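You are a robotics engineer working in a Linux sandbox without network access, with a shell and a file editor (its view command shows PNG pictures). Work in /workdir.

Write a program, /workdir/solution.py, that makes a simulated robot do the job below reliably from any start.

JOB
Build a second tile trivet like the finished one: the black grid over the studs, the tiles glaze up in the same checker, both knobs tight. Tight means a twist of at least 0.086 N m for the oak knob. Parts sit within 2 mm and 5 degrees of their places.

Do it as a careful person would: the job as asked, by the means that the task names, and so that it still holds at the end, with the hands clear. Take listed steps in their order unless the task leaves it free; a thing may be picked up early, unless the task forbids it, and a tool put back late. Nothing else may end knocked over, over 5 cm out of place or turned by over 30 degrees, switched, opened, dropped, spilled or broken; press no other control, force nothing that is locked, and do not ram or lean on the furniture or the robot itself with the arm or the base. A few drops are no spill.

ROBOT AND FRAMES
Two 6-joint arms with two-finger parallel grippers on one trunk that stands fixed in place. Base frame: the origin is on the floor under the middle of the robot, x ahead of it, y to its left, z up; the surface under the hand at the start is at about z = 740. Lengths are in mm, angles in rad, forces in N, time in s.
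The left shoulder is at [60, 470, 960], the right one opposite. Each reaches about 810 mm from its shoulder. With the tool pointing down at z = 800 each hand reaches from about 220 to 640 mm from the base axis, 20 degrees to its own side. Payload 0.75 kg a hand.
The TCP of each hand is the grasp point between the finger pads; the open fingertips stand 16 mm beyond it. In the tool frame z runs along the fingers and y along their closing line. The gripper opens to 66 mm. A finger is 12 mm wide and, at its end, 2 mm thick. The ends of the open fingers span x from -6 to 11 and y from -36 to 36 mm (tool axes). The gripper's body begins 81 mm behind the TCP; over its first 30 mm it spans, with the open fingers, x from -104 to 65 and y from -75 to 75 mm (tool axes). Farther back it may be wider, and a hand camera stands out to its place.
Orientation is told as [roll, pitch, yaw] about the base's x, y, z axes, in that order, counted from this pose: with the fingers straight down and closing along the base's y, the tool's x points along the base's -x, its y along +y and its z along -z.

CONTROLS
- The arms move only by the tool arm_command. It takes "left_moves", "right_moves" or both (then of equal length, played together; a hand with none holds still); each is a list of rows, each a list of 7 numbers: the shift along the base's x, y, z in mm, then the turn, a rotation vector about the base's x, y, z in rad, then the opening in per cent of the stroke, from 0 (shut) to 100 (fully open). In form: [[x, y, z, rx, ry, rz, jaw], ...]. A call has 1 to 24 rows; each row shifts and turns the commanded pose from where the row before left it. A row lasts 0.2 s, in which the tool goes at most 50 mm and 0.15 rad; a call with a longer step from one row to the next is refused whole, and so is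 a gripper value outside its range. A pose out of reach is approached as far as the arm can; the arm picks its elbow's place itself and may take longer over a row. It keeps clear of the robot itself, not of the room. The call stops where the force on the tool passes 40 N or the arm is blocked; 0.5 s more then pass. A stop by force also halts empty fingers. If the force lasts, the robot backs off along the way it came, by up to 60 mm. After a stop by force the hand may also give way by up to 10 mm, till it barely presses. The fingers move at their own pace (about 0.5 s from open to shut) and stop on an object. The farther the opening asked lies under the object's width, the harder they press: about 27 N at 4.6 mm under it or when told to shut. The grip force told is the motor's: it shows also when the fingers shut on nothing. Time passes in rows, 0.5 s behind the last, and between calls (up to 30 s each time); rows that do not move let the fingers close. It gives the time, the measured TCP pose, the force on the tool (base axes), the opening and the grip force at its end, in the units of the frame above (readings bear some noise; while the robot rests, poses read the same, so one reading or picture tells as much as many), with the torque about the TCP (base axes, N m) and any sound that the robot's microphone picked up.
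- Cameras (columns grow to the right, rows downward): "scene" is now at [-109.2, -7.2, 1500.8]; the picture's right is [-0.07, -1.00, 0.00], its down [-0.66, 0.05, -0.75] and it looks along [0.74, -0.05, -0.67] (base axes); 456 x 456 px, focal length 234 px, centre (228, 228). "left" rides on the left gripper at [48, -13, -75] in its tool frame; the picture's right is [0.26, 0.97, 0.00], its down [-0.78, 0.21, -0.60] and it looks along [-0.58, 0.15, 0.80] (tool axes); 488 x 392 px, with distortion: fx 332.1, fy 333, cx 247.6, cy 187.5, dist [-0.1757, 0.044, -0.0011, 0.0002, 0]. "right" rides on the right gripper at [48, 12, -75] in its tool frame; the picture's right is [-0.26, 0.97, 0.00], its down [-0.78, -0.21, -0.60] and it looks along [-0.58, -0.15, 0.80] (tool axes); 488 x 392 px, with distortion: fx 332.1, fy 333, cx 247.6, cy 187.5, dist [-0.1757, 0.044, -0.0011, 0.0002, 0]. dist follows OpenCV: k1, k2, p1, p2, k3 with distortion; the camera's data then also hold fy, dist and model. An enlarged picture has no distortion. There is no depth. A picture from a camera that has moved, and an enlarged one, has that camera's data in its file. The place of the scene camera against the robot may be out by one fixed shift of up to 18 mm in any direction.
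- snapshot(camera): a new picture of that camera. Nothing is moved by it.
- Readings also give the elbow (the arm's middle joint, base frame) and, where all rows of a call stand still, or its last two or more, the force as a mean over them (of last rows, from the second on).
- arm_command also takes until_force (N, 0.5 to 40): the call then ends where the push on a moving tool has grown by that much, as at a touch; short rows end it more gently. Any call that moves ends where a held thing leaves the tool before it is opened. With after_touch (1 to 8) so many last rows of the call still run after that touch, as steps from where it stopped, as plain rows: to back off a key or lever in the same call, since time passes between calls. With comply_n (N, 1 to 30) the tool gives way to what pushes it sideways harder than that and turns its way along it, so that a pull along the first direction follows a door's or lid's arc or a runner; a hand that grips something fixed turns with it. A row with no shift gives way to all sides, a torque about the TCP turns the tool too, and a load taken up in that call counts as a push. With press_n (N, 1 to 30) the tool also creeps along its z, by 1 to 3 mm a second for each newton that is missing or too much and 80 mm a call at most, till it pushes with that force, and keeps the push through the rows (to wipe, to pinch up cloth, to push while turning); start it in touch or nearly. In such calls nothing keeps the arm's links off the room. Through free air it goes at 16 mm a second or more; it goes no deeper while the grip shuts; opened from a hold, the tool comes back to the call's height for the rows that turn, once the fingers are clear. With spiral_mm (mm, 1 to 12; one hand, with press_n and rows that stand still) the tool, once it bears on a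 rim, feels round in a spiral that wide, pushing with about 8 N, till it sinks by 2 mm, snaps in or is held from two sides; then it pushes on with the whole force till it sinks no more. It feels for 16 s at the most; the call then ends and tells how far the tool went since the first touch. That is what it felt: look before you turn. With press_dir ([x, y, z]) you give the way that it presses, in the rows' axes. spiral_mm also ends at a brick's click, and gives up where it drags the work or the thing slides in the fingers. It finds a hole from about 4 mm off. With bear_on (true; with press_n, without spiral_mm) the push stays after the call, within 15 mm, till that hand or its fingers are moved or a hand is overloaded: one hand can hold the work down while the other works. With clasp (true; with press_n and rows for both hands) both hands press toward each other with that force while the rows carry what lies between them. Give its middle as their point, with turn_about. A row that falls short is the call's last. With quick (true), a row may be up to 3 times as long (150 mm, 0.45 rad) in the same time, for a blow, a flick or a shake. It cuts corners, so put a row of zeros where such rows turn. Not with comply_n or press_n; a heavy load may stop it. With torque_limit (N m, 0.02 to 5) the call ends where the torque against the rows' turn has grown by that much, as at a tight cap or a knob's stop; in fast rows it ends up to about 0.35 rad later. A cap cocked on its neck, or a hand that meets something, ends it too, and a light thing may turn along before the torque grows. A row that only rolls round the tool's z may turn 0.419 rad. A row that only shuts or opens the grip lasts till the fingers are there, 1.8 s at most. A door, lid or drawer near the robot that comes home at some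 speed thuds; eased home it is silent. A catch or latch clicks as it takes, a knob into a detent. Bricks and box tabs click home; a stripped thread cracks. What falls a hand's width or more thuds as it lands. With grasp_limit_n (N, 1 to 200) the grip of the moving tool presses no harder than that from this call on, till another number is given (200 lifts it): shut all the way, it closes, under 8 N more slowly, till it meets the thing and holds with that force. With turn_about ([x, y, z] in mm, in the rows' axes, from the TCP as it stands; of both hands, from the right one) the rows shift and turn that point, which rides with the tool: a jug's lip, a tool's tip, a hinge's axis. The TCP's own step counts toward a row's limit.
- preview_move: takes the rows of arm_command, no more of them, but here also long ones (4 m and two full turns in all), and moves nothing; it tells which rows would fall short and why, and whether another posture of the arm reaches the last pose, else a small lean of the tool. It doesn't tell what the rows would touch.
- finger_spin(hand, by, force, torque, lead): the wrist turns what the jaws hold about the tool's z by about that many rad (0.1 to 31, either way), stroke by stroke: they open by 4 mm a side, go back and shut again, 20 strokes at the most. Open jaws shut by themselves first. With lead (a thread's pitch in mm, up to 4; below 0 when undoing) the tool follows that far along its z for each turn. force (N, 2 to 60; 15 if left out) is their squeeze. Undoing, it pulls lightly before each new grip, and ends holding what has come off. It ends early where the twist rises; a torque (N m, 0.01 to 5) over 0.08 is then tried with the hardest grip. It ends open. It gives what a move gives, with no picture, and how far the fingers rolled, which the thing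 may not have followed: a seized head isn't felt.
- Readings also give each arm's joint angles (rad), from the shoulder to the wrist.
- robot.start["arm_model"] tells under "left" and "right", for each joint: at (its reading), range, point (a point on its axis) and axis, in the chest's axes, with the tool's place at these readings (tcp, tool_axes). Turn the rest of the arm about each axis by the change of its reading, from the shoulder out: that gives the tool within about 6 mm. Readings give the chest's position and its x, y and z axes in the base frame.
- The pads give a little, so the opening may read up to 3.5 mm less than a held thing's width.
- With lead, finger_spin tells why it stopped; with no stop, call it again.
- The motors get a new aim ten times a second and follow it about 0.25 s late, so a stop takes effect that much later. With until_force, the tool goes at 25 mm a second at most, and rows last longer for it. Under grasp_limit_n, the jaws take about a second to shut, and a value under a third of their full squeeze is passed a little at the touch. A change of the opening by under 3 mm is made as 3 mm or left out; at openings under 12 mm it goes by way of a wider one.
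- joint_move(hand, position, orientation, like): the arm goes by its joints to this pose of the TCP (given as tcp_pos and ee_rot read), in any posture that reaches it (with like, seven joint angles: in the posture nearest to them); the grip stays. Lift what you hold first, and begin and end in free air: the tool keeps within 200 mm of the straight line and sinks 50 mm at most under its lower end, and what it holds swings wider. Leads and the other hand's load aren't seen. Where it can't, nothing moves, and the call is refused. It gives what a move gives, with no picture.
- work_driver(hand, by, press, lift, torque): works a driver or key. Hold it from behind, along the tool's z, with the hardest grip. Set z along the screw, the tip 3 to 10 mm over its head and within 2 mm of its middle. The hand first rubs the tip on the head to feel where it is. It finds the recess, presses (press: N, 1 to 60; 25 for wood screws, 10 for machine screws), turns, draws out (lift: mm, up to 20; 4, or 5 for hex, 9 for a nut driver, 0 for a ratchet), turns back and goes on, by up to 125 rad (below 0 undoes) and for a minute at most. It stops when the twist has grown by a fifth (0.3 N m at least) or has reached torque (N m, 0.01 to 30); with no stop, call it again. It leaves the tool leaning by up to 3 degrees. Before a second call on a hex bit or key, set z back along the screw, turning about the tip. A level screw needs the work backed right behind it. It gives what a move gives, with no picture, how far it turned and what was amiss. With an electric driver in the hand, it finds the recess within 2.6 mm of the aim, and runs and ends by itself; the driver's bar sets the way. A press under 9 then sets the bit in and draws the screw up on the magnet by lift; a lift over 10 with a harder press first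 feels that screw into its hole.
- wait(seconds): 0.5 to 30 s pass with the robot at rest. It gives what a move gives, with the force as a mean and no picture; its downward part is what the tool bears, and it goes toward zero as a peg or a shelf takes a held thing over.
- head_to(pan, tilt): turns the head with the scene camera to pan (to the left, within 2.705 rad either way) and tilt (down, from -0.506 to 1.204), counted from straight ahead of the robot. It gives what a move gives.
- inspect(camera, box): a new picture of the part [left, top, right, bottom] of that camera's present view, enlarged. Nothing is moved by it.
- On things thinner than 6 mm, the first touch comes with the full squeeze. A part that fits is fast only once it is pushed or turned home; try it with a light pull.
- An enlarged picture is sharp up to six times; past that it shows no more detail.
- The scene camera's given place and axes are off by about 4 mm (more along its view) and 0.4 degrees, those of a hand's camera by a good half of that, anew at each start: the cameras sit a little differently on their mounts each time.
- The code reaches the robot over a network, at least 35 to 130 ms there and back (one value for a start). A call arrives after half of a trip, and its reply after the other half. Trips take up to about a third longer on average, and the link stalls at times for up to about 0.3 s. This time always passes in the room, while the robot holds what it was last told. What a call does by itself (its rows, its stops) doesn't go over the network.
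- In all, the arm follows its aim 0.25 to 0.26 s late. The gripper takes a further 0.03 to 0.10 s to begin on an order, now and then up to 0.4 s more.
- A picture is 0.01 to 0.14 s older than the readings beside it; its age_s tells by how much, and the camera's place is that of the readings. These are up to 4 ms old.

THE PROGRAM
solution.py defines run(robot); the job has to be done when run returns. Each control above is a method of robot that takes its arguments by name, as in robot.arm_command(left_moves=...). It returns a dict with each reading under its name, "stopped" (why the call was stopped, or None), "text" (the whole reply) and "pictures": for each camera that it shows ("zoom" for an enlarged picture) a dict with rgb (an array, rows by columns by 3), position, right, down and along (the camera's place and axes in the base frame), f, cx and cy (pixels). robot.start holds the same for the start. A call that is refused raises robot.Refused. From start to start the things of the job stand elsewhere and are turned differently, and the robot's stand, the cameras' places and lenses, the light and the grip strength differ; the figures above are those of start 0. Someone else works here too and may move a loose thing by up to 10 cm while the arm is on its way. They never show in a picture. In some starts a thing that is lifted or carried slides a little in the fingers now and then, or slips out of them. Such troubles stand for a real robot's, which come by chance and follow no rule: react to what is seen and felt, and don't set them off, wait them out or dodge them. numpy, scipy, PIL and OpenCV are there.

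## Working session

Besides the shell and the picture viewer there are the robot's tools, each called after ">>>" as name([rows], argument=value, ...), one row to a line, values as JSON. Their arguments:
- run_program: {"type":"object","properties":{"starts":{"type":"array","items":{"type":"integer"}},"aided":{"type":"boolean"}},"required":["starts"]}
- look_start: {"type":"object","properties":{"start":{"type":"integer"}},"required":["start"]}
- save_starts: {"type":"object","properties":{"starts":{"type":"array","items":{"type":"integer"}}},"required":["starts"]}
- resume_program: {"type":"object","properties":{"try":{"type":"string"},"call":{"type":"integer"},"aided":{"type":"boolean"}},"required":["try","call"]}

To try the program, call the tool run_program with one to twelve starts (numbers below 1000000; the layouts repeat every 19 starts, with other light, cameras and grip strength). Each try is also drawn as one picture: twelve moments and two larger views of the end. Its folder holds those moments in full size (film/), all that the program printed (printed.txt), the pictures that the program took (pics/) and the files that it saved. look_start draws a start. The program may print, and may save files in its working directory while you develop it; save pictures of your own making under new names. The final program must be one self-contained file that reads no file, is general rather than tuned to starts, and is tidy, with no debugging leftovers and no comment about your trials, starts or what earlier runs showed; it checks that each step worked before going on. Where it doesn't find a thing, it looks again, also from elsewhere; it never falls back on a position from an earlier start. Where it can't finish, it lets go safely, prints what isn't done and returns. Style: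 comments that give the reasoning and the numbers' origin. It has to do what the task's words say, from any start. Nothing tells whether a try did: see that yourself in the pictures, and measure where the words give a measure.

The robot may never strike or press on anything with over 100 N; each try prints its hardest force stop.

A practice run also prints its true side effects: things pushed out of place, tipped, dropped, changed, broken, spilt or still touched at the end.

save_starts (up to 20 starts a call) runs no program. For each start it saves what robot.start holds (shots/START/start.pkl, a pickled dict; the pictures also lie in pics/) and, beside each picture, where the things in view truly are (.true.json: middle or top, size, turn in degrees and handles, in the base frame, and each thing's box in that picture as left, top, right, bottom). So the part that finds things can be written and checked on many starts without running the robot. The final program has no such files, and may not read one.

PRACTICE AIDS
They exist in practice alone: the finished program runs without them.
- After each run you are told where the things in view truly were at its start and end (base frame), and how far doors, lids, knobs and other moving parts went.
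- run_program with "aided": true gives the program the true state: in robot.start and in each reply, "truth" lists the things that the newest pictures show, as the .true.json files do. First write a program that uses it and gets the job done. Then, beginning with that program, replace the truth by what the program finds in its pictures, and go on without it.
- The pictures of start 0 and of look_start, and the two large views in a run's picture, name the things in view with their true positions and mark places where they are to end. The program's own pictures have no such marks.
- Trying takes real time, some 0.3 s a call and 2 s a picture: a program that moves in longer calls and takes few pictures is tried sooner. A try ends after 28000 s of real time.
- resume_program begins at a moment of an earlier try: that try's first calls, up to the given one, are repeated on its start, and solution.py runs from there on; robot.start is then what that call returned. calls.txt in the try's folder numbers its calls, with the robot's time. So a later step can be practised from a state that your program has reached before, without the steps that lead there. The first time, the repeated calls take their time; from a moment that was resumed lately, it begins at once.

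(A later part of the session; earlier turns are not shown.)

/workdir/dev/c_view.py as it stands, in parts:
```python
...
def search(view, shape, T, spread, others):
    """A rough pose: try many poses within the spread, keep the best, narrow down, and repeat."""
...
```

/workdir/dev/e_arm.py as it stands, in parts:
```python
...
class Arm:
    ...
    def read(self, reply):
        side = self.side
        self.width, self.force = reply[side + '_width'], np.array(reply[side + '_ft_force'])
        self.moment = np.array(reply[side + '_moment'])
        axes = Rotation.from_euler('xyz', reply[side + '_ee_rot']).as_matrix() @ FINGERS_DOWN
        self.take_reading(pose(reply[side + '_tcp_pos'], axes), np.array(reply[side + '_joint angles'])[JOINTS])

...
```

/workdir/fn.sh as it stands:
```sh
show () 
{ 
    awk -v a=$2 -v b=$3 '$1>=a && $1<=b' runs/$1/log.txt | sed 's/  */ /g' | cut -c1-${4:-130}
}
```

```bash
cd /workdir && cat dev/g_grasp.py; cat dev/x_inject.py; cat dev/z_log.py
```

```text
# ---------------------------------------------------------------- choosing a grasp
# A hold is the tool's pose in the frame of the part that it grips.

Plan = namedtuple('Plan', 'cost arm part hold goal')
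TILTS = np.array([0.0, -0.17, 0.17, -0.34, 0.34, -0.5, 0.5])
WIDTHS = {PLINTH_SHAPE: TAB, GRID_SHAPE: PITCH - POCKET, KNOB_SHAPE: 2 * HEAD_RADIUS,
          **{shape: TILE for shape in TILE_SHAPES.values()}}


def hold_at(point, tilt):
    """Fingertips at the point, closing along y and leaning toward +x, with the camera on the -x side."""
    return pose(point, rot(-LEFT * tilt) @ FINGERS_DOWN) @ pose(-FINGERTIP)


# The tips, 9.8 mm wide, have to stay over the grid (5.7 mm) when the tile sits in its pocket: a tip
# that gets in beside the tile jams there, and lifts the grid. So their lower corners grip this far up.
TIPS = 7.4
TILE_HOLDS = [hold_at((0, 0, TIPS + 4.9 * abs(np.sin(tilt))), tilt) for tilt in TILTS]
# The grid is pinched by a bar of its middle pocket, on the line of its holes, so that it hangs in balance.
GRID_HOLDS = [spun(QUARTER) @ hold_at((0, side * PITCH / 2, -2), tilt) for side in (-1, 1) for tilt in TILTS]
TAB_HOLDS = [spun(turn) @ hold_at((side * 106, 0, 7), tilt) for turn in (0, np.pi) for side in (-1, 1) for tilt in TILTS]
# To be turned, a knob has to lie on the tool's axis. The pads meet the head's rim 5 mm from their ends;
# further up they would wedge under it.
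SPINNING_HOLD = pose((0, 0, 27), FINGERS_DOWN)
KNOB_HOLDS = [hold_at((0, 0, 18), tilt) @ pose(UP * 6) for tilt in TILTS]
# A fallen tile or knob is taken across its middle or its head, from any side.
TILE_TURNS = [hold_at(UP * TILE_TOP / 2, tilt) for tilt in np.radians(np.arange(-180, 180, 5))]
KNOB_TURNS = [hold_at(UP * 22, tilt) @ pose(UP * 5) for tilt in np.radians(np.arange(-180, 180, 5))]
GRIPPER_BODY = [(x, y, -81) for x in (-104, -62, -20, 22, 65) for y in (-75, -38, 0, 38, 75)]


def look_alikes(part):
    """The poses that differ from a part's only by its symmetry. Among a knob's is one with its y level."""
    T, count = part.pose, 4 if part.shape in TILE_SHAPES.values() else 2
    if part.shape is KNOB_SHAPE:
        T, count = T @ spun(bearing(T[2, :2]) * (tilt_of(T) > 0.1)), 12
    return [T @ spun(2 * np.pi * k / count) for k in range(count)]


def opening_for(shape):
    """7 mm of room for each finger."""
    return min(OPEN, WIDTHS[shape] + 14)


@lru_cache(None)
def gripper_points(opening):
    """Points on the gripper's body, and on the fingers from this opening till they have all but shut on the part."""
    return np.vstack([finger_section(width, side, back) for width in (opening, opening - 10) for side in (-1, 1)
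                      for back in (0, 8, 16, 30)] + [GRIPPER_BODY])


def cheapest(options, cost):
    return min(((cost(option), option) for option in options), key=lambda entry: entry[0], default=(np.inf, None))


def effort(arm, T, opening, obstacles=()):
    """What it costs to come down to the tool pose T: awkward joints, a slanted view, things in the way."""
    body, wrist = apply(T, GRIPPER_BODY), apply(T, -WRIST * UP)
    # The robot's own deck reaches to x = 180 at z = 825, by preview_move. A wall stands beyond y = -650,
    # and the wrist, 100 mm thick, must not lean out toward it.
    floor = np.where(body[:, 0] < 190, 830, TABLE + BOARD + 6)
    if T[2, 2] > -0.5 or (body[:, 2] < floor).any() or abs(wrist[1]) > max(560, abs(T[1, 3]) + 20):
        return np.inf
    cost = arm.strain(T, raised(T, 70))
    if cost == np.inf:
        return cost
    # The tool's x falls when the camera's side goes down, which gives a flat view of the work.
    cost += 1.5 * (1 - T[2, 2] ** 2) + 0.8 * max(0.0, -T[2, 0]) + 3 * max(0.0, abs(T[2, 1]) - 0.3)
    for other in obstacles:
        cost += 4 * ramp(other.shape.gap(apply(inv(other.pose) @ T, gripper_points(opening))), 4, -4)
    # A grasp that has failed is tried in another way: 20 mm or 0.4 rad from it.
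    cost += sum(2 for miss in arm.misses if norm(T[:3, 3] - miss[:3, 3]) < 20 and norm(twist_between(T, miss)[3:]) < 0.4)
    # Low over the table there are boards and cloths.
    return cost + 3 * ramp(body[:, 2].min() - TABLE, 40, 15) + 2 * ramp(abs(body[:, 1]).max(), 620, 660)


def effort_to_take(arm, part, hold, obstacles):
    """The cost of taking a part by a hold, and which of the part's look-alike poses goes with it."""
    near = [other for other in obstacles if 12 < norm(other.pose[:3, 3] - part.pose[:3, 3]) < 250]
    now = arm.pose
    return cheapest(look_alikes(part), lambda T: effort(arm, T @ hold, opening_for(part.shape), near)
                    + 0.05 * norm(twist_between(now, T @ hold)[3:]))


def dipped(arm, seat, shift, height, dip=0.13):
    """A tile over its seat, shifted toward one corner and dipped by it; that dip lowers it by 5.2 mm.

    Pressing down makes the soft arm skid away from its shoulder, so it is the corner that lies that way.
    """
    corner = np.copysign((1, 1, 0), -apply(inv(seat), arm.pivots[1]))
    return seat @ pose(shift * corner + UP * height, rot(np.cross(UP, corner) * dip))


def plan_carry(arms, parts, holds, goal, obstacles):
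    """The best way for one arm to take one of the parts to the goal; None if there is none."""
    best, shape = Plan(8.0, *[None] * 4), parts[0].shape

    def effort_to_put(T):
        dip = arm.strain(dipped(arm, T, 3, 8) @ hold) if shape in TILE_SHAPES.values() else 0.0
        return effort(arm, T @ hold, WIDTHS[shape]) + 0.5 * dip

    for arm in arms:
        for hold in holds:
            put, end = cheapest(look_alikes(Sighting(shape, goal, 1)), effort_to_put)
            for part in parts:
                if put < best.cost:
                    take, start = effort_to_take(arm, part, hold, obstacles)
                    if put + take < best.cost:
                        best = Plan(put + take, arm, part._replace(pose=start), hold, end)
    return best if best.arm else None


def resting(shape, spot, height, axes):
    """The pose in which a part with these axes just touches a surface, with its middle over the spot."""
    return pose(np.r_[spot - (axes @ centre_of(shape))[:2], height - (np.vstack(shape.corners) @ axes[2]).min()], axes)


def resting_places(arm, shape, ground):
    """Poses on the table or a board for a fallen part, each with a toll for the turning that is still left there.

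    Any part tips the last 0.1 rad by itself, and a tile falls flat from 0.7 rad.
    """
    def next_grasp(T):
        return min(8, *(effort(arm, T @ spun(turn) @ hold_at(centre_of(shape), tilt), OPEN)
                        for turn in (0, np.pi) for tilt in (-1.0, 1.0)))

    # The hand leans best some 380 mm from the shoulder, with room round it, and away from the wall.
    score = (400 + np.minimum(ground.clear, 70) - 0.3 * abs(norm(PLAN - arm.pivots[1, :2]) - 380)
             - 0.1 * abs(PLAN[..., 1]) - 100 * ramp(abs(PLAN[..., 1]), 420, 600))
    tolls = [(0, 0.1), (5, QUARTER + 0.1), (16, np.pi)] + ([] if shape is KNOB_SHAPE else [(1, 0.7)])
    places = [(toll, resting(shape, PLAN[cell], ground.height[cell], axes))
              for cell in peaks(score * (ground.level > 40), 0, 80)[:3]
              for toll, tilt in tolls for side in (-1, 1) for axes in tipped(side * tilt, 8)]
    return [(toll + (next_grasp(T) if abs(T[2, 2]) < 0.5 else 0), T) for toll, T in places]


def crowding(T, ground):
    """The cost of a gripper's body low over other things, which are taken to be up to 35 mm high."""
    body = apply(T, GRIPPER_BODY)
    return 3 * (ramp(body[:, 2] - TABLE, 50, 20) * ramp(look_up(ground.clear, body), 25, 0)).max()


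def effort_to_leave(arm, hold, places, ground):
    """The cost of the best of these places for a part in this hold, and that place."""
    return cheapest(places, lambda place: place[0] + effort(arm, place[1] @ hold, OPEN) + crowding(place[1] @ hold, ground))


def plan_turn(arms, part, ground, obstacles):
    """The best way to set a fallen part down on a free spot, a quarter turn nearer to upright if that can be done.

    The hand takes it leaning one way and leaves it leaning the other.
    """
    best = Plan(30.0, *[None] * 4)
    holds = KNOB_TURNS if part.shape is KNOB_SHAPE else TILE_HOLDS if upright(part) else TILE_TURNS
    for arm in arms:
        places = resting_places(arm, part.shape, ground)
        for hold in holds:
            take, start = effort_to_take(arm, part, hold, obstacles)
            if take < best.cost:
                take += crowding(start @ hold, ground)
                put, place = effort_to_leave(arm, hold, [place for place in places if take + place[0] < best.cost], ground)
                if take + put < best.cost:
                    best = Plan(take + put, arm, part._replace(pose=start), hold, place[1])
    return best if best.arm else None



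LOG['most'] = 1500; LOG['cpu'] = 900
_carry = Job.carry
def carry(s, plate, place, height):
    rng = LOG.setdefault('rng', np.random.default_rng(int(abs(s.robot.start['left_tcp_pos'][0]) * 10) + SEED))
    knob = s.held.part.shape is KNOB_SHAPE; kind = 'k' if knob else 't'
    if LOG.setdefault(kind, 0) < (2 if knob else 3) and rng.random() < (0.6 if knob else 0.35):
        LOG[kind] += 1; arm = s.held.arm
        T = s.tool_for(raised(plate.pose @ place, height)); u = rng.uniform(0.35, 1.0)
        a, b = arm.posture(raised(arm.pose, max(0, T[2, 3] - arm.position[2]))), arm.posture(T)
        if a is not None and b is not None:
            M = arm.forward(a + u * (b - a) + arm.offsets)[0]; M = raised(M, T[2, 3] - M[2, 3])
            if arm.posture(M) is not None:
                arm.travel(M, M[2, 3])
                if rng.random() < 0.6:
                    for sg in rng.permutation([-1, 1]):
                        T2 = raised(M, 6) @ pose(axes=rot(LEFT * sg * rng.uniform(0.2, 0.6)))
                        if T2[2, 2] < -0.7 and arm.strain(T2) < 2: arm.move(T2); break
                say('INJECT', name(s.held.part.shape), show(s.held.part.pose))
                arm.grip(arm.width + 16); arm.move(raised(arm.pose, 25)); arm.grip(0)
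                raise Trouble('injected drop')
    return _carry(s, plate, place, height)
Job.carry = carry
SEED = 2


# ================= development harness
import time, traceback, functools, pickle
np.set_printoptions(suppress=True, linewidth=200, precision=2)
LOG = dict(depth=0, clock=0, calls=0, n=0, view=None, im=None, truth=None)
LINES = []; DUMP = []; T0 = time.process_time()
def say(*a): LINES.append(f"{LOG['calls']:4d} {LOG['clock']:5.0f} " + '  ' * LOG['depth'] + ' '.join(str(x) for x in a))
def show(T): return f"{T[:3,3].round(1)} yaw{np.degrees(yaw_of(T)):.1f} tilt{np.degrees(tilt_of(T)):.1f}"
def name(s): return {PLINTH_SHAPE:'plinth',GRID_SHAPE:'grid',KNOB_SHAPE:'knob',STUD_SHAPE:'stud',TILE_SHAPES['green']:'green',TILE_SHAPES['cream']:'cream'}.get(s,'grid')
class Spy:
    def __init__(s, robot):
        s.r = robot; s.Refused = robot.Refused; s.start = dict(robot.start); LOG['truth'] = s.start.get('truth')
        if 'arm_model' not in s.start or s.start['clock'] > 0.5:
            s.start = dict(robot.wait(seconds=2)); s.start['arm_model'] = MODEL; LOG['resumed'] = True
            s.start['pictures'] = {h: robot.snapshot(camera=h)['pictures'][h] for h in ('left', 'right')}
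    def __getattr__(s, n):
        def f(**k):
            if LOG['calls'] > LOG.get('most', 1000) or time.process_time() - T0 > LOG.get('cpu', 500): say('CAPPED'); raise SystemExit
            r = getattr(s.r, n)(**k); LOG['calls'] += 1; LOG['clock'] = r.get('clock', LOG['clock'])
            if r.get('truth'): LOG['truth'] = r['truth']
            t = [l for l in r['text'].split('\n') if l and not l.startswith(('left_', 'right_', 'chest', 'head', 'clock', 'stops so', 'left joints', 'right joints', 'picture', 'truth'))]
            if t and n not in ('snapshot', 'inspect', 'head_to'): say('>>', n, ' | '.join(t)[:300])
            return r
        return f
def flush():
    if LOG['im'] is not None: cv2.imwrite(f"d{LOG['n']:04d}.jpg", LOG['im'], [cv2.IMWRITE_JPEG_QUALITY, 85])
    LOG['im'] = LOG['view'] = None
def paint(view, shape, T, others, ok):
    if LOG['view'] is not view:
        flush(); LOG['view'] = view; LOG['n'] = LOG['calls']; LOG['im'] = view.colour.clip(0, 255).astype(np.uint8)[..., ::-1].copy()
    o = Outline(view, shape, T, others)
    if len(o.pixels):
        for u, f in zip(o.pixels, sample(view.free, o.pixels[:, None], cv2.INTER_NEAREST)[:, 0]):
            if f: cv2.circle(LOG['im'], (int(u[0] * 16), int(u[1] * 16)), 10, (255, 0, 255) if ok else (0, 0, 255), -1, cv2.LINE_AA, 4)
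def wrap_method(cls, n, before=None, after=None):
    f = getattr(cls, n)
    def g(s, *a, **k):
        if before: say(n, before(s, *a, **k))
        LOG['depth'] += bool(before)
        try: r = f(s, *a, **k)
        finally: LOG['depth'] -= bool(before)
        if after: say(n + ':', after(s, r, *a, **k))
        return r
    setattr(cls, n, g)
_vi = View.__init__
def vi(s, p): _vi(s, p); s.raw = p
View.__init__ = vi
def keep(v):
    if not hasattr(v, 'kept'): v.kept = dict({k: x for k, x in v.raw.items() if k != 'rgb'}, png=cv2.imencode('.png', np.clip(v.raw['rgb'], 0, 255).astype(np.uint8), [cv2.IMWRITE_PNG_COMPRESSION, 1])[1])
    return v.kept
_see = Body.see
def see(s, view, camera, others=(), needed=0.55):
    if view.lens is not None:
        T, sl = s.belief.relation(camera, s); DUMP.append(dict(pic=keep(view), kind='held' if isinstance(s.parent, Arm) else 'see', n=LOG['calls'], free=np.packbits(view.free), eye=camera.pose, shape=name(s.shape), T=T, spread=sl @ s.belief.cov @ sl.T, others=[(name(o.shape), o.pose) for o in others if o is not s]))
    T0 = inv(camera.pose) @ s.pose; ok = _see(s, view, camera, others, needed); T = inv(camera.pose) @ s.pose; d = twist_between(T0, T)
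    paint(view, s.shape, T, [(o.shape, inv(camera.pose) @ o.pose) for o in others if o is not s], ok)
    say(f"see {name(s.shape)} {s.support:.2f} d{norm(d[:3]):.1f}/{np.degrees(norm(d[3:])):.1f}", show(s.pose) if not isinstance(s.parent, Arm) else 'held ' + show(inv(s.local)))
    return ok
Body.see = see
_bs = best_stance
def best_stance(view, eye, shape, stances, middles, others=(), *a, **k):
    r = _bs(view, eye, shape, stances, middles, others, *a, **k)
    if view.lens is not None: DUMP.append(dict(pic=keep(view), kind='stance', n=LOG['calls'], free=np.packbits(view.free), eye=eye, shape=name(shape), middles=middles, others=[(name(o.shape), o.pose) for o in others], out=r.pose))
    paint(view, shape, inv(eye) @ r.pose, [(o.shape, inv(eye) @ o.pose) for o in others], r.support > .6)
    if view.lens is not None: say(f"stance {name(r.shape)} {r.support:.2f} off{(middle_of(r)-np.mean(middles,0)).round()}", show(r.pose), true_near(middle_of(r), 'knob' if shape is KNOB_SHAPE else ' tile') or '')
    return r
def miss(a, T):
    m = twist_between(T @ pose(FINGERTIP), a.pose @ pose(FINGERTIP)); return f"miss{m[:3].round(1)} {np.degrees(m[3:]).round(1)} F{a.force.round(0)}"
wrap_method(Arm, 'settle', None, lambda s, r, T, *a, **k: f"{r} " + miss(s, T))
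wrap_method(Arm, 'push', None, lambda s, r, P, *a: miss(s, P[-1]))
wrap_method(Arm, 'travel', None, lambda s, r, T, h: f"{s.side} " + miss(s, raised(T, max(0, h - T[2, 3]))))
wrap_method(Arm, 'grip', None, lambda s, r, o: f"{o:.0f} -> {s.width}")
wrap_method(Job, 'take_stock', lambda s: '', lambda s, r: f"edge {s.survey.edge} on {s.grid_on} filled {len(s.filled)} loose " + ' '.join(f"{name(p.shape)[0]}{p.pose[:3,3].round().astype(int)}{p.support:.2f}" for p in s.loose))
wrap_method(Job, 'grab', lambda s, arm, body, hold: f"{arm.side} {name(body.shape)} tilt{np.degrees(np.arcsin(-(body.pose@hold)[2,0])):.0f} q{arm.joints}")
wrap_method(Job, 'release', lambda s, *a, **k: 'at ' + show(s.held.part.pose))
for _n in ('drag', 'lay_grid', 'set_tile', 'screw_knob', 'set_aside', 'put_on', 'set_down', 'slide_in', 'thread_grid', 'swing_grid', 'thread_knob', 'tighten', 'mend_grip'):
    wrap_method(Job, _n, lambda s, *a: (f"cost {a[0].cost:.1f} to " + show(a[0].goal[-1]) if isinstance(a[0], Plan) else str(a[0])[:12]) if a else '')
_fp = Job.find_plates
def fp(s, survey):
    if LOG.pop('resumed', 0):
        P = survey.plinths()[:1]; G = [g for g in survey.grids() if g[0, 3] < 560 and abs(g[1, 3]) < 190]
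        if G and (not P or norm(G[0][:2, 3] - P[0][:2, 3]) < 25):
            s.rack = next((flat_pose(*t['centre'], np.radians(t['yaw'])) for t in LOG['truth'] or [] if t['name'] == 'grid board'), G[0]); s.read_model(survey, survey.grids()); s.plinth.put(G[0], lying(6, .05)); s.grid.put(raised(G[0], PLINTH_TOP), lying(.4, .003, .1, .001), s.plinth)
            s.set_filled({p for p in POCKETS if survey.colour_at(s.seat(p), TILE_TOP, 6) == s.pattern[p]})
            if 'REF' in globals():
                d = pickle.load(open(REF, 'rb'))[0]; r = Survey(View(dict(d['pic'], rgb=cv2.imdecode(d['pic']['png'], 1))), s.head.camera); tk = [(s.model, 45), (d['plinth'], 10)]
                P = inv(d['eye']) @ d['plinth']
                if d['plinth'][:3, 0] @ s.plinth.pose[:3, 0] < 0: P = P @ spun(np.pi)
                s.before = Stock(r, P, r.tiles(tk) + r.knobs(tk)); s.piece.put(s.plinth.pose, [1] * 6)
    _fp(s, survey)
Job.find_plates = fp
def truth(*names):
    say('TRUE', ' | '.join(f"{t['name'][-6:]} {t['centre']} y{t['yaw']} t{t['tilt']}" + str({k: v for k, v in t.items() if k not in ('name', 'centre', 'yaw', 'tilt', 'size', 'box', 'foot_top_z')} or '') for t in LOG['truth'] or [] if any(n in t['name'] for n in names)))
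wrap_method(Arm, 'roll', None, lambda s, r, a, *_, **k: f"{a:.2f} {bool(r)} lag {s.sense*(s.aim[5]-s.joints[5]):.3f} M{s.moment[2]} w{s.width} at{s.position.round(1)}")
wrap_method(Arm, 'twist', None, lambda s, r: f'{r:.3f} last {-s.moment @ s.reading[:3, 2]:.3f} tilt {180-np.degrees(tilt_of(s.pose)):.1f}')
wrap_method(Job, 'slide_in', None, lambda s, r, seat: f"{r} {(inv(s.grid.pose @ seat) @ s.piece.pose)[:3, 3]}")
wrap_method(Job, 'thread_knob', None, lambda s, r, seat, sh: f"{r} {(inv(s.plinth.pose @ seat) @ s.piece.pose)[:3, 3]}")
wrap_method(Job, 'thread_grid', None, lambda s, r, seat: f"{r} {show(inv(s.plinth.pose @ seat) @ s.grid.pose)}")
def true_near(p, word):
    c = [t for t in LOG['truth'] or [] if word in t['name'] and 'board' not in t['name']]
    t = min(c, key=lambda t: norm(np.array(t['centre']) - p), default=None)
    return t and f"TRUE z{t['centre'][2]:.0f} t{t['tilt']}"
_tp = try_pose
def try_pose(view, eye, shape, T, sigmas, others=()):
    LOG['tp'] = r = _tp(view, eye, shape, T, sigmas, others)
    if shape is KNOB_SHAPE and sigmas[0] == 1.5:
        paint(view, shape, inv(eye) @ r.pose, [], True); say(f'knob check {r.support:.2f}', (inv(T) @ r.pose)[:3, 3], true_near(T[:3, 3], 'knob') or '')
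    return r
_ct = Job.check_tile
def ct(s, view, camera, pocket):
    out = _ct(s, view, camera, pocket); seat = s.seat(pocket); r = LOG['tp']; l = inv(seat) @ r.pose
    paint(view, r.shape, inv(camera.pose) @ r.pose, [(o.shape, inv(camera.pose) @ o.pose) for o in s.around(seat)], out[0])
    say('check', 'head' if view.lens is None else 'hand', pocket, out[0], f"{r.support:.2f} xy{norm(l[:2,3]):.1f} z{l[2,3]:.1f} t{np.degrees(tilt_of(l)):.1f} y{np.degrees(yaw_of(l)):.1f}", true_near(seat[:3, 3], ' tile') or '')
    return out
Job.check_tile = ct
_pt = plan_turn
def plan_turn(*a):
    t = time.process_time(); p = _pt(*a)
    if p: say(f'turn cost {p.cost:.1f} {p.arm.side} lean {np.degrees(np.arcsin(-(p.part.pose@p.hold)[2,0])):.0f}>{np.degrees(np.arcsin(-(p.goal@p.hold)[2,0])):.0f}', show(p.part.pose), '->', show(p.goal), f'{time.process_time()-t:.0f}s')
    return p
wrap_method(Job, 'gather', lambda s, sh, n: n, lambda s, r, *a: ' '.join(f"{name(p.shape)[0]}{middle_of(p).round().astype(int)}t{np.degrees(tilt_of(p.pose)):.0f}" for p in r))
_Trouble = Trouble.__init__
Trouble.__init__ = lambda s, m: (say('TROUBLE', m), _Trouble(s, m))[1]
_work = Job.work
def work(s):
    try: return _work(s)
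    except Trouble: raise
    except Exception as e:
        say('EXC', traceback.format_exc()[-600:])
        if type(e).__name__ != 'Refused': raise SystemExit
        raise
Job.work = work
_run = run
def run(robot):
    t = time.process_time()
    try: _run(Spy(robot))
    except SystemExit: pass
    except Exception: say('EXC', traceback.format_exc()[-500:])
    pickle.dump(DUMP, open('dump.pkl', 'wb')); flush(); say('cpu', round(time.process_time() - t)); open('log.txt', 'w').write('\n'.join(LINES) + '\n')
    print('\n'.join(l[:110] for l in LINES if 'EXC' in l or 'cpu' in l or 'CAPPED' in l)[-700:])
```

```bash
cd /workdir && . ./fn.sh; show 043_start72 148 480 150 | grep -v "check head\|see grid\|see plinth" | head -230
```

```text
 148 311 >> arm_command the right tool went since the first touch: [-1.8, -4.3, -8.1] | stopped in row 2 (right hand): it sank and bears again, or is 
 148 311 thread_grid: True [ 2.1 -0.4 9.4] yaw1.9 tilt1.0
 148 311 swing_grid [[ 1. 0. 
 149 312 grip: 23 -> 22.8
 151 323 push: miss[-0.9 -0.7 -0.4] [0.2 0.3 0. ] F[ -9. -13. 3.]
 151 323 release at [407.2 -0.7 766.9] yaw-92.0 tilt0.4
 152 324 grip: 29 -> 28.7
 153 326 take_stock 
 163 329 take_stock: edge 308.0 on True filled 0 loose c[516 252 744]0.98 c[438 178 746]0.97 c[589 176 745]0.95 g[590 250 746]0.94 c[513 177 746]0.90 
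 163 329 gather 9
 163 329 gather: c[516 252 751]t0 c[438 178 753]t0 c[589 176 752]t0 g[590 250 753]t0 c[513 177 753]t0 g[441 252 753]t0 g[444 328 750]t0 g[606 321 753]
 163 329 set_tile (-1, -1)
 165 349 travel: left miss[-0.4 0.5 -1.9] [ 0.1 0.2 -0.2] F[-8. 6. 1.]
 166 349 stance green 0.97 off[-6. -0. 2.] [434.6 252.1 748.1] yaw1.9 tilt0.0 TRUE z756 t0
 168 352 see green 0.90 d0.7/0.1 [434.1 252.3 748.4] yaw2.0 tilt0.0
 168 352 grab left green tilt0 q[ 0.54 0.54 1.72 -0.06 0.93 0.59]
 170 354 settle: True miss[ 1.1 0.4 -0. ] [ 0.2 -0.1 -0.1] F[ 3. -1. 4.]
 171 356 grip: 0 -> 38.9
 171 356 mend_grip 
 172 356 see green 0.97 d0.4/0.4 held [ 4.6 -0.1 22.4] yaw-179.7 tilt179.8
 175 366 travel: left miss[-0.3 -0.8 -1.7] [-0.3 0.2 0.1] F[-7. 10. 1.]
 176 366 see green 0.90 d0.6/0.4 held [ 4.8 0.2 21.9] yaw-179.6 tilt179.5
 176 366 slide_in [[ -0. 1.
 179 370 see green 0.84 d0.8/0.2 held [ 5.3 0.1 21.2] yaw-179.7 tilt179.4
 179 370 TROUBLE the fingertips are too low on a tile
 182 381 travel: left miss[-0.8 -0.2 -2.7] [ 0.3 0. -0.7] F[ 8. -5. -5.]
 182 381 set_down [[ 1. -0
 184 384 settle: True miss[-0.2 -0.5 0.8] [ 0.1 0.1 -0.1] F[ 2. -2. 3.]
 185 385 push: miss[ 0.9 -0.8 3.2] [-0.2 -0.2 -0. ] F[ 3. -2. 14.]
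 185 385 release at [435. 251.5 749.6] yaw1.9 tilt0.3
 186 386 grip: 54 -> 54.1
 187 388 take_stock 
 197 391 take_stock: edge 308.0 on True filled 0 loose c[438 178 746]0.97 c[518 253 743]0.97 c[589 176 745]0.95 g[591 250 746]0.94 g[442 251 746]0.90 
 197 391 gather 9
 197 391 gather: c[438 178 753]t0 c[518 253 750]t0 c[589 176 752]t0 g[591 250 753]t0 g[442 251 753]t0 g[444 328 750]t0 g[519 327 751]t0 c[514 177 752]
 197 391 set_tile (-1, -1)
 199 407 travel: left miss[-1.5 0.3 -0.3] [ 0.3 -0. -0.1] F[-7. 5. 2.]
 200 407 stance green 0.99 off[-6. 0. 2.] [436.3 251.4 747.7] yaw2.2 tilt0.0 TRUE z756 t0
 202 410 see green 0.90 d1.2/0.1 [435.5 251.6 748.3] yaw2.3 tilt0.0
 202 410 grab left green tilt0 q[ 0.54 0.55 1.71 -0.05 0.93 0.6 ]
 203 411 settle: True miss[-0.2 0.1 1.2] [-0. 0. -0.1] F[ 2. -1. 3.]
 204 413 grip: 0 -> 38.9
 204 413 mend_grip 
 205 413 see green 0.96 d0.1/0.4 held [ 3.3 -0.1 24.1] yaw-179.7 tilt179.8
 208 422 >> arm_command stopped in row 4 (left hand): the held thing left the tool; the commanded pose is now the measured one
 208 422 TROUBLE the left arm stopped: stopped in row 4 (left hand): the held thing left the tool; the commanded pose is now the measured one
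 209 423 release at [390.9 115.6 800. ] yaw-124.2 tilt0.2
 210 424 grip: 48 -> 47.5
 211 426 take_stock 
 221 429 take_stock: edge 308.0 on True filled 0 loose c[439 179 746]0.98 c[516 252 744]0.98 c[589 176 745]0.96 g[591 250 746]0.94 g[444 328 744]0.91 
 221 429 gather 9
 223 450 travel: left miss[-0.9 0.2 -0.3] [-0.2 0.1 0.3] F[-5. 6. 1.]
 224 450 stance cream 0.96 off[ 6. 8. -1.] [365.2 178.1 763.3] yaw104.5 tilt167.1 TRUE z747 t180
 224 450 gather: c[439 179 753]t0 c[516 252 751]t0 c[589 176 752]t0 g[591 250 753]t0 g[444 328 751]t0 g[519 327 751]t0 c[515 177 752]t0 g[606 321 753]
 224 450 set_aside Sighting(sha
 224 450 turn cost 8.1 left lean 37>-34 [365.2 178.1 763.3] yaw104.5 tilt167.1 -> [438. 434.8 761.2] yaw-90.0 tilt95.7 2s
 226 463 travel: left miss[-0.4 -0.3 0.9] [ 0.1 -0.2 -0.6] F[ 9. -6. -4.]
 228 465 see cream 0.79 d1.6/8.1 [366.5 178.4 763.2] yaw103.1 tilt159.4
 228 465 grab left cream tilt29 q[ 0.58 0.39 2.24 1.51 0.44 -2.2 ]
 229 467 settle: True miss[ 1. -0.5 1.2] [-0.2 0.1 0.5] F[-5. 5. 3.]
 230 468 grip: 0 -> 0.0
 230 468 TROUBLE the fingers did not get hold of the part
 231 469 grip: 10 -> 9.9
 231 469 take_stock 
 241 472 take_stock: edge 308.0 on True filled 0 loose c[439 179 746]0.98 c[516 252 744]0.98 c[589 176 745]0.97 g[590 250 746]0.94 g[444 328 744]0.92 
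 241 472 gather 9
 243 492 travel: left miss[-1.4 0.3 -0.1] [ 0.2 -0. -0.4] F[-7. 7. 2.]
 244 492 stance cream 0.94 off[ 5. -0. -16.] [368.7 179. 748.8] yaw-76.9 tilt180.0 TRUE z747 t180
 244 492 gather: c[439 179 753]t0 c[516 252 751]t0 c[589 176 752]t0 g[590 250 753]t0 g[444 328 750]t0 c[514 177 752]t0 g[517 326 752]t0 g[606 321 753]
 244 492 set_aside Sighting(sha
 244 492 turn cost 12.0 left lean -25>59 [368.7 179. 748.8] yaw-166.9 tilt180.0 -> [374.8 388.8 761.2] yaw45.0 tilt95.7 2s
 245 500 travel: left miss[ 1. -0.4 -1. ] [ 0.2 -0.2 0.2] F[-9. 7. 0.]
 247 502 see cream 1.00 d3.2/0.7 [366.2 178.1 748.5] yaw-166.6 tilt179.4
 247 502 grab left cream tilt-25 q[0.61 0.73 1.49 0.28 1.28 0.71]
 248 503 settle: True miss[0. 1. 1.4] [-0.3 0.2 0.1] F[ 2. -1. 6.]
 249 505 grip: 0 -> 38.9
 251 507 see cream 1.00 d1.0/0.8 held [-9.9 -0.5 -6.8] yaw-0.1 tilt24.7
 253 519 travel: left miss[ 1.4 -0.9 -1.2] [ 0.4 -0.2 0.3] F[ 1. -0. 1.]
 254 519 see cream 1.00 d1.6/0.7 held [-10.2 -0.4 -5. ] yaw-0.4 tilt25.3
 254 519 set_down [[ 0.07 0
 256 522 settle: True miss[ 0.1 -0.6 -1.1] [-0.3 -0. -0.1] F[2. 0. 3.]
 257 523 push: miss[ 0. -0.3 1.3] [-0.2 -0.1 -0.1] F[-7. 0. 6.]
 257 523 release at [374.8 388.5 760.4] yaw43.2 tilt95.7
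 258 524 grip: 54 -> 54.1
 259 526 take_stock 
 269 530 take_stock: edge 308.0 on True filled 0 loose c[516 252 744]0.98 c[439 178 746]0.95 c[589 176 745]0.94 g[590 250 746]0.94 g[385 388 745]0.91 
 269 530 gather 9
 271 548 travel: left miss[-0.7 0.7 0.5] [ 0.2 -0.1 -0.2] F[ 2. -0. 3.]
 272 548 stance green 0.90 off[-6. 0. 3.] [379.9 391.3 760.8] yaw-143.1 tilt90.2 TRUE z760 t90
 272 548 gather: c[516 252 751]t0 c[439 178 753]t0 c[589 176 752]t0 g[590 250 753]t0 g[443 328 751]t0 c[514 177 752]t0 g[518 327 751]t0 g[606 321 753]
 272 548 set_aside Sighting(sha
 272 548 turn cost 2.1 left lean 20>-30 [379.9 391.3 760.8] yaw-143.1 tilt90.2 -> [490. 428.4 752.8] yaw90.0 tilt40.1 3s
 274 561 travel: left miss[-0.1 -0.2 1.2] [-0.2 -0. 0.3] F[ 7. -4. -4.]
 276 563 see green 0.85 d3.0/2.4 [380.6 391.5 758.4] yaw-118.5 tilt92.4
 276 563 grab left green tilt22 q[ 0.48 0.23 2.31 -0.69 0.61 1.8 ]
 277 564 settle: True miss[-0.4 0.4 0.8] [ 0. 0.2 -0.3] F[-5. 3. 4.]
 278 566 grip: 0 -> 38.9
 280 568 see green 0.70 d0.9/0.6 held [16.2 -0.7 9.4] yaw179.0 tilt109.6
 282 578 travel: left miss[-0.5 -0.6 -2.8] [ 0.2 0.2 -0.4] F[-10. -1. 2.]
 283 578 see green 0.93 d1.4/1.4 held [15.5 -0.2 8. ] yaw178.3 tilt108.2
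 283 578 set_down [[ 0. -1
 284 580 settle: True miss[-0.6 0.4 1.8] [-0. -0.2 0.1] F[2. 1. 2.]
 285 581 push: miss[-0.8 0.2 -0.4] [-0. 0.1 0.3] F[-8. -0. 5.]
 285 581 release at [489.2 428.6 750.4] yaw90.2 tilt40.1
 286 582 grip: 54 -> 54.1
 287 584 take_stock 
 297 587 take_stock: edge 308.0 on True filled 0 loose c[516 252 744]0.98 c[589 176 745]0.96 c[439 178 746]0.95 g[590 250 746]0.94 g[444 328 744]0.91 
 297 587 gather 9
 297 587 gather: c[516 252 751]t0 c[589 176 752]t0 c[439 178 753]t0 g[590 250 753]t0 g[444 328 750]t0 c[514 177 752]t0 g[517 326 752]t0 g[606 321 753]
 297 587 set_tile (-1, -1)
 298 600 travel: left miss[ 0.3 0.2 -1.7] [ 0.2 0.3 -0.1] F[-8. 2. 0.]
 299 600 stance green 0.98 off[-4. 5. -4.] [491. 426.8 739.8] yaw-0.4 tilt0.0 TRUE z747 t0
 301 602 see green 0.95 d0.7/0.1 [490.6 427. 739.6] yaw-0.4 tilt0.1
 301 602 grab left green tilt0 q[ 0.12 0.55 1.73 -0.05 0.89 0.13]
 302 604 settle: True miss[-0.3 -0.4 1.8] [-0. 0.3 0.1] F[-10. 1. 3.]
 303 606 grip: 0 -> 38.9
 303 606 mend_grip 
 304 606 see green 0.95 d1.6/0.3 held [ 4.1 -0. 24.5] yaw-179.7 tilt179.9
 306 613 travel: left miss[-0.4 -0.2 -0.4] [ 0.1 -0.2 0.1] F[-6. 5. 2.]
 307 615 INJECT green [452.3 194.1 804.3] yaw-107.5 tilt15.7
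 308 616 grip: 55 -> 55.1
 310 618 grip: 0 -> 0.0
 310 618 TROUBLE injected drop
 311 619 release at [453.4 191.3 832.2] yaw-107.9 tilt16.4
 312 620 grip: 48 -> 47.9
 313 622 take_stock 
 322 624 take_stock: edge 308.0 on True filled 0 loose c[516 252 744]0.99 c[589 176 745]0.96 c[438 178 747]0.95 g[590 250 746]0.95 g[444 328 744]0.90 
 322 624 gather 9
 324 643 travel: left miss[-2.6 0.4 -1.3] [-0. 0.3 0.4] F[-8. 6. 2.]
 325 643 stance green 1.00 off[-7. 0. 6.] [458.2 211. 757.8] yaw77.7 tilt26.4 TRUE z764 t26
 325 643 gather: c[516 252 751]t0 c[589 176 752]t0 c[438 178 753]t0 g[590 250 753]t0 g[444 328 751]t0 g[518 327 751]t0 c[514 177 752]t0 g[606 321 753]
 325 643 set_tile (-1, -1)
 326 650 travel: left miss[ 0.7 0.7 -0.4] [ 0.3 -0.1 -0.3] F[11. -5. -2.]
 327 650 stance green 0.99 off[-10. -1. 3.] [433.4 327.1 746.7] yaw-4.8 tilt0.0 TRUE z756 t0
 329 652 see green 0.92 d2.1/0.3 [433.7 327. 748. ] yaw-95.1 tilt0.0
 329 652 grab left green tilt0 q[ 0.4 0.46 1.88 -0.06 0.84 -1.24]
 330 654 settle: True miss[0.1 0.3 1. ] [ 0. -0.3 0.1] F[ 2. -2. 3.]
 331 655 grip: 0 -> 38.9
 331 655 mend_grip 
 332 655 see green 0.95 d0.3/0.8 held [ 4.3 -0.2 23.2] yaw-179.8 tilt179.2
 334 661 >> arm_command stopped in row 14 (left hand): the held thing left the tool; the commanded pose is now the measured one
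 334 661 TROUBLE the left arm stopped: stopped in row 14 (left hand): the held thing left the tool; the commanded pose is now the measured one
 335 662 release at [422.1 197.8 799.7] yaw-135.9 tilt0.8
 336 663 grip: 48 -> 47.5
 337 665 take_stock 
 347 668 take_stock: edge 308.0 on True filled 0 loose c[589 176 745]0.99 c[516 252 744]0.97 g[590 250 747]0.94 g[474 214 745]0.92 c[439 178 746]0.91 
 347 668 gather 9
 349 692 travel: left miss[-1.1 -0.1 -1.2] [-0.1 0.1 0.4] F[-8. 7. 1.]
 350 692 stance green 0.97 off[-7. 1. 3.] [461.6 213.9 754.6] yaw84.8 tilt11.6 TRUE z763 t25
 350 692 gather: c[589 176 751]t0 c[516 252 751]t0 g[590 250 753]t0 c[438 178 753]t0 g[518 326 751]t0 c[514 177 752]t0 g[606 321 753]t0 g[426 235 752]
 350 692 set_tile (-1, -1)
 351 699 travel: left miss[-0.6 1.9 -2.2] [ 0.4 0.1 -0.1] F[14. -4. -4.]
 352 699 stance green 0.98 off[-11. 1. 2.] [507.3 327.5 746.8] yaw-1.8 tilt0.0 TRUE z756 t0
 354 701 see green 0.93 d2.0/0.3 [507.6 327.6 747.9] yaw-92.0 tilt0.0
 354 701 grab left green tilt0 q[ 0.34 0.64 1.53 -0.05 1.01 -1.25]
 355 703 settle: True miss[-0. -0.8 1.4] [-0.1 0. 0.1] F[ 2. -1. 3.]
 356 704 grip: 0 -> 38.9
 356 704 mend_grip 
 357 704 see green 0.85 d0.1/0.4 held [ 3.9 -0.2 24.3] yaw-180.0 tilt179.6
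 359 711 travel: left miss[1.1 1.4 0.7] [-0.1 -0.1 -0.2] F[-7. 12. -0.]
 360 714 INJECT green [347.9 64.1 808. ] yaw-177.8 tilt33.0
 361 715 grip: 55 -> 55.1
 363 717 grip: 0 -> 0.0
 363 717 TROUBLE injected drop
 364 718 release at [348.6 63.9 831.1] yaw-177.9 tilt33.5
 365 720 grip: 48 -> 47.9
 366 721 take_stock 
 376 724 take_stock: edge 308.0 on True filled 0 loose c[589 176 745]0.99 c[516 252 744]0.98 g[590 250 746]0.94 c[439 178 746]0.91 g[474 214 744]0.89 
 376 724 gather 9
 378 744 travel: left miss[-1.6 -0.7 -0.8] [0.2 0.1 0.1] F[-9. 7. 2.]
 379 744 stance green 0.96 off[-8. 1. 5.] [460.7 212.3 757.1] yaw83.8 tilt22.3 TRUE z763 t25
 380 749 travel: left miss[-0.8 -0.7 -1.7] [0.1 0.5 0. ] F[-4. 8. -1.]
 381 749 stance green 0.87 off[-5. -3. -5.] [334.9 60.8 759.1] yaw29.1 tilt0.0 TRUE z772 t0
 381 749 stance green 0.88 off[-5. -3. -5.] [334.9 60.7 758.7] yaw29.2 tilt0.0 TRUE z772 t0
 381 749 gather: c[589 176 752]t0 c[516 252 751]t0 g[590 250 753]t0 c[439 178 753]t0 c[514 177 752]t0 g[426 235 752]t0 g[606 321 753]t0 g[461 215 763]
 381 749 set_aside Sighting(sha
 381 749 turn cost 1.9 left lean 0>-6 [334.9 60.7 758.7] yaw-150.8 tilt0.0 -> [433.3 408. 742. ] yaw0.0 tilt5.7 2s
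 382 760 travel: left miss[ 2.7 1.8 -0.1] [ 0. -0.3 0.4] F[-6. 9. 1.]
 384 762 see green 0.76 d2.6/0.8 [335.3 60.8 760.6] yaw-151.6 tilt0.0
 384 762 grab left green tilt0 q[ 1. 0.67 1.43 -0.06 1.08 -1.6 ]
 385 764 settle: True miss[-0.9 -0.1 1.4] [0.1 0.2 0. ] F[-6. 10. 2.]
 386 765 grip: 0 -> 38.9
 388 767 see green 0.84 d2.2/1.2 held [ 4.9 0. 22.3] yaw179.3 tilt179.1
 390 777 travel: left miss[ 1.8 -0.3 0.4] [ 0.1 -0.2 -0.4] F[11. -3. -5.]
 391 777 see green 1.00 d1.3/0.6 held [ 5.4 -0.2 21.3] yaw179.4 tilt178.6
 391 777 set_down [[ 1. 0
 393 780 settle: True miss[0.9 0.6 0.4] [ 0.1 -0.2 -0.1] F[ 1. -0. 3.]
 394 781 push: miss[ 0.2 -0.8 0.9] [ 0.1 -0.1 -0. ] F[ 2. -0. 5.]
 394 781 release at [433.5 407.2 740.9] yaw-0.0 tilt5.7
 395 782 grip: 54 -> 54.1
 396 784 take_stock 
 406 787 take_stock: edge 308.0 on True filled 0 loose c[589 176 745]0.98 c[516 252 744]0.98 g[590 250 746]0.94 c[438 178 747]0.90 c[514 177 745]0.88 
 406 787 gather 9
 408 808 travel: left miss[-1.4 -0.2 -1.9] [-0. 0.4 0.2] F[-9. 6. 2.]
 409 808 stance green 0.95 off[-8. 1. 6.] [460.5 212.3 757.4] yaw83.6 tilt21.2 TRUE z763 t25
 409 808 gather: c[589 176 751]t0 c[516 252 751]t0 g[590 250 753]t0 c[438 178 753]t0 c[514 177 752]t0 g[439 404 750]t0 g[426 235 752]t0 g[606 321 753]
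 409 808 set_tile (-1, -1)
 410 816 travel: left miss[-0.3 0.7 1.1] [ 0.4 -0. -0.1] F[11. -2. -3.]
 411 816 stance green 0.96 off[-3. 6. -7.] [433.7 408. 739. ] yaw-0.4 tilt0.1 TRUE z747 t0
 413 818 see green 0.96 d1.2/0.1 [434.1 407. 739. ] yaw-90.5 tilt0.1
 413 818 grab left green tilt-0 q[ 0.19 0.43 1.98 -0.05 0.77 -1.36]
 415 820 settle: True miss[-0.3 -0.1 -0.3] [ 0.3 0.1 -0.5] F[ 2. -0. 4.]
 416 822 grip: 0 -> 38.9
 416 822 mend_grip 
 417 822 see green 0.94 d0.9/1.2 held [ 4.4 -0.2 21.9] yaw179.8 tilt178.9
 418 823 grip: 54 -> 54.1
 418 823 grab left green tilt1 q[ 0.2 0.49 1.98 -0.07 0.71 -1.36]
 423 828 settle: True miss[ 0. 0.3 -0.6] [-0.1 0.1 -0.1] F[-7. 1. 2.]
 424 830 grip: 0 -> 38.9
 425 830 see green 0.92 d0.7/0.3 held [ 3.1 -0.1 22.5] yaw179.8 tilt179.8
 426 833 >> arm_command stopped in row 5 (left hand): the held thing left the tool; the commanded pose is now the measured one
 426 833 TROUBLE the left arm stopped: stopped in row 5 (left hand): the held thing left the tool; the commanded pose is now the measured one
 427 834 release at [434.8 407.2 770.8] yaw-91.2 tilt0.9
 428 835 grip: 48 -> 47.9
 429 837 take_stock 
 439 840 take_stock: edge 308.0 on True filled 0 loose c[589 176 745]0.99 c[516 252 744]0.98 g[590 250 747]0.94 g[474 214 745]0.91 c[438 178 747]0.91 
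 439 840 gather 9
 441 861 travel: left miss[-0.8 -0.9 -2.4] [-0.2 0.2 0.3] F[-6. 5. 2.]
 442 861 stance green 0.97 off[-8. 1. 5.] [460.7 212.3 757.1] yaw83.9 tilt21.9 TRUE z763 t25
 442 861 gather: c[589 176 751]t0 c[516 252 751]t0 g[590 250 753]t0 c[438 178 753]t0 c[514 177 752]t0 g[606 321 753]t0 g[426 235 752]t0 g[436 402 750]
 442 861 set_tile (-1, -1)
 443 869 travel: left miss[-1. 0.2 0.9] [ 0.4 -0.2 -0.3] F[11. -2. -4.]
 444 869 stance green 0.88 off[-2. 7. -5.] [431.1 407.6 740.4] yaw-5.2 tilt0.1 TRUE z747 t0
 446 871 see green 0.91 d1.9/0.2 [431.8 406.2 739.9] yaw-95.4 tilt0.1
 446 871 grab left green tilt0 q[ 0.19 0.41 1.99 -0.05 0.78 -1.45]
 447 873 settle: True miss[-0.9 0.2 1.4] [-0.1 -0.2 0.3] F[ 3. -0. 4.]
 448 874 grip: 0 -> 38.9
 448 874 mend_grip 
 449 874 see green 0.95 d0.2/0.9 held [ 3.6 -0.2 23.5] yaw-179.6 tilt179.2
 451 882 travel: left miss[-2. 0.8 -1.8] [ 0.4 0.2 -0.1] F[-6. 6. 2.]
```

```bash
cd /workdir && sed -n 1,75p dev/b_shapes.py; grep -c "held thing left" runs/0[2-4]*/log.txt | grep -v ":0" ; ls runs | wc -l
```

```text
# ---------------------------------------------------------------- the parts
# Sizes in mm, measured in enlarged pictures. A part's frame lies in the middle of its
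# underside, with z up and x along its length.

TABLE = 740.0            # height of the table top; the filter bends the robot's errors round it
BOARD = 9.0              # thickness of the two boards on which the parts are laid out
RAILS, RAIL_X = 21.0, 80.0     # the two rails on the grid's board: their top over the table, and half their distance
BODY, LENGTH, TAB = 171.5, 251.0, 47.8     # plinth and grid: square body, length and width over the tabs
PLINTH_TOP = 20.0
STUD_X, STUD = 107.0, 17.0                # the studs' distance from the middle, and their length
GRID_TOP, PITCH, POCKET = 5.7, 56.1, 41.3
STUD_END = STUD - GRID_TOP
TILE, TILE_TOP = 39.8, 13.7
HEAD_RADIUS, STEM_RADIUS, STEM_TOP, KNOB_TOP = 14.8, 8.8, 16.2, 32.3
FINGERTIP = np.array([3.6, 0.0, 16.0])     # middle between the fingers' ends, in the tool's frame
POCKETS = frozenset((i, j) for i in (-1, 0, 1) for j in (-1, 0, 1))


class Shape:
    """A rigid shape: samples along its rounded edges, and convex solids that fill it.

    tint weighs the logarithms of red, green and blue so that the shape scores higher than
    what lies round it; None where no such weighing exists.
    """

    def __init__(self, tint, narrowest, glazed=False):
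        self.tint, self.narrowest, self.glazed = tint, narrowest, glazed
        self.samples = np.zeros((0, 11))     # core point, both faces' normals, radius, solid
        self.solids, self.corners = [], []

    def add_solid(self, corners):
        self.corners.append(np.array(corners, float))
        self.solids.append(np.unique(ConvexHull(corners).equations.round(6), axis=0))

    def add_block(self, x0, x1, half_width, height):
        self.add_solid([(x, y, z) for x in (x0, x1) for y in (-half_width, half_width)
                        for z in (0, height)])

    def add_edge(self, start, end, face, other_face, radius, count):
        """An edge of the latest solid, told by where its two faces would meet unrounded."""
        share = (np.arange(count)[:, None] + 0.5) / count
        points = (1 - share) * start + share * end - radius * (np.asarray(face) + other_face)
        rest = np.r_[face, other_face, radius, len(self.solids) - 1]
        self.samples = np.vstack([self.samples, np.c_[points, np.tile(rest, (count, 1))]])

    def add_wall(self, middle, normal, width, height, radius, step):
        """The upper and lower edge of an upright wall."""
        along = np.cross(UP, normal) * width / 2
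        for z, face in ((0, -UP), (height, UP)):
            self.add_edge(middle - along + UP * z, middle + along + UP * z, face, normal, radius,
                          max(2, round(width / step)))

    def outline(self, eye):
        """Edge samples that face the eye: point, tangent, way out, whether it is a silhouette, solid."""
        core, face, other = np.split(self.samples[:, :9], 3, axis=1)
        ray, tangent = unit(eye - core), unit(np.cross(face, other))
        slant = np.c_[dot(face, ray), dot(other, ray)]
        facing = slant > 0
        rim = facing[:, 0] != facing[:, 1]
        out = unit(np.cross(tangent, ray))
        out *= np.sign(dot(out, face + other))[:, None]
        points = core + self.samples[:, 9:10] * np.where(rim[:, None], out, unit(face + other))
        keep = rim | (facing.all(1) & self.glazed)
        rim &= (slant.max(1) > 0.3) | (not self.glazed)     # at a grazing angle, glaze mirrors what is beside it
        return points[keep], tangent[keep], out[keep], rim[keep], self.samples[keep, 10]

    def gap(self, points):
        """About how far the nearest of these points lies outside the shape."""
        return min((points @ planes[:, :3].T + planes[:, 3]).max(1).min() for planes in self.solids)

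    def hides(self, points, eye, own=None):
        """Which points' rays to the eye pass through the shape (but for each point's own solid)."""
        hidden = np.zeros(len(points), bool)
        for index, planes in enumerate(self.solids):
            # The top is lowered a little, so that what rests on it stays in view.
runs/020_start5/log.txt:1
runs/023_start20/log.txt:4
runs/033_start2/log.txt:1
runs/036_start31/log.txt:2
runs/036_start35/log.txt:1
runs/037_start28/log.txt:2
runs/037_start75/log.txt:4
runs/038_start44/log.txt:4
runs/038_start45/log.txt:2
runs/041_start41/log.txt:2
runs/042_start68/log.txt:2
runs/043_start58/log.txt:2
runs/043_start68/log.txt:4
runs/043_start72/log.txt:6
120
```

```bash
cd /workdir && cat > t30.py <<'EOF'
import glob,re
for f in sorted(glob.glob('runs/0[2-4]*/log.txt')):
    L=open(f).read().split('\n'); held=None; n=0; out=[]
    for l in L:
        if 'grip: 0 ->' in l and ('38.' in l or '39.' in l): n+=1
        m=re.search(r'see (\w+) .*held \[(.*?)\] yaw(\S+) tilt(\S+)',l)
        if m: held=(m.group(1),m.group(2).split(),m.group(4))
        if '>> ' in l and 'held thing left' in l:
            out.append(f"{l.split()[0]}:row{re.search(r'row (\d+)',l).group(1)} {held[0]} z{held[1][2]} x{held[1][0]} t{held[2]} g{n}")
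    if out: print(f[5:-8], n, ' | '.join(out))
EOF
python t30.py
```

```text
Traceback (most recent call last):
  File "/workdir/t30.py", line 9, in <module>
    out.append(f"{l.split()[0]}:row{re.search(r'row (\d+)',l).group(1)} {held[0]} z{held[1][2]} x{held[1][0]} t{held[2]} g{n}")
                                                                         ~~~~^^^
TypeError: 'NoneType' object is not subscriptable
```

```bash
cd /workdir && cat > t30.py <<'EOF'
import glob,re
for f in sorted(glob.glob('runs/0[2-4]*/log.txt')):
    L=open(f).read().split('\n'); held=('?',['?']*3,'?'); n=0; out=[]; last=''
    for l in L:
        if 'grip: 0 ->' in l and ('38.' in l or '39.' in l): n+=1; held=('new',['?']*3,'?')
        m=re.search(r'see (\w+) .*held \[(.*?)\] yaw(\S+) tilt(\S+)',l)
        if m: held=(m.group(1),m.group(2).split(),m.group(4))
        if '>> ' in l and 'held thing left' in l:
            r=re.search(r'row (\d+)',l)
            out.append(f"{l.split()[0]}:row{r and r.group(1)} {held[0]} z{held[1][2]} x{held[1][0]} t{held[2]} g{n}")
    if out: print(f[5:-8], n, ' | '.join(out))
EOF
python t30.py; ls runs/043_start72 | head -5; ls runs/043_start72 | grep -v "^d0"
```

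```text
020_start5 0 12:row4 ? z? x? t? g0
023_start20 32 75:row24 new z? x? t? g1 | 186:row5 new z? x? t? g7
033_start2 24 1575:row8 knob z22.2 x1.9 t178.5 g24
036_start31 11 297:row1 cream z25. x5.4 t170.3 g7
036_start35 11 619:row6 knob z28.1 x0.7 t179.6 g11
037_start28 14 218:row1 cream z24.7 x6.3 t169.7 g9
037_start75 10 47:row5 ? z? x? t? g0 | 229:row5 green z23.5 x5.3 t170.1 g6
038_start44 19 229:row1 green z24.6 x1.1 t170.4 g6 | 413:row21 green z24.5 x6.6 t170.1 g14
038_start45 19 241:row8 green z24. x5.7 t169.9 g8
041_start41 23 378:row5 green z21.6 x7.1 t169.5 g11
042_start68 0 48:row17 ? z? x? t? g0
043_start58 24 425:row5 green z24.4 x8.8 t160.7 g14
043_start68 19 339:row8 green z22.4 x5.2 t179.3 g13 | 388:row6 green z23.8 x2.5 t179.5 g15
043_start72 11 208:row4 green z24.1 x3.3 t179.8 g2 | 334:row14 green z23.2 x4.3 t179.2 g6 | 426:row5 green z22.5 x3.1 t179.8 g10
calls.txt
d0012.jpg
d0015.jpg
d0017.jpg
d0019.jpg
calls.txt
dump.pkl
film
film.png
log.txt
pics
printed.txt
solution.py
```

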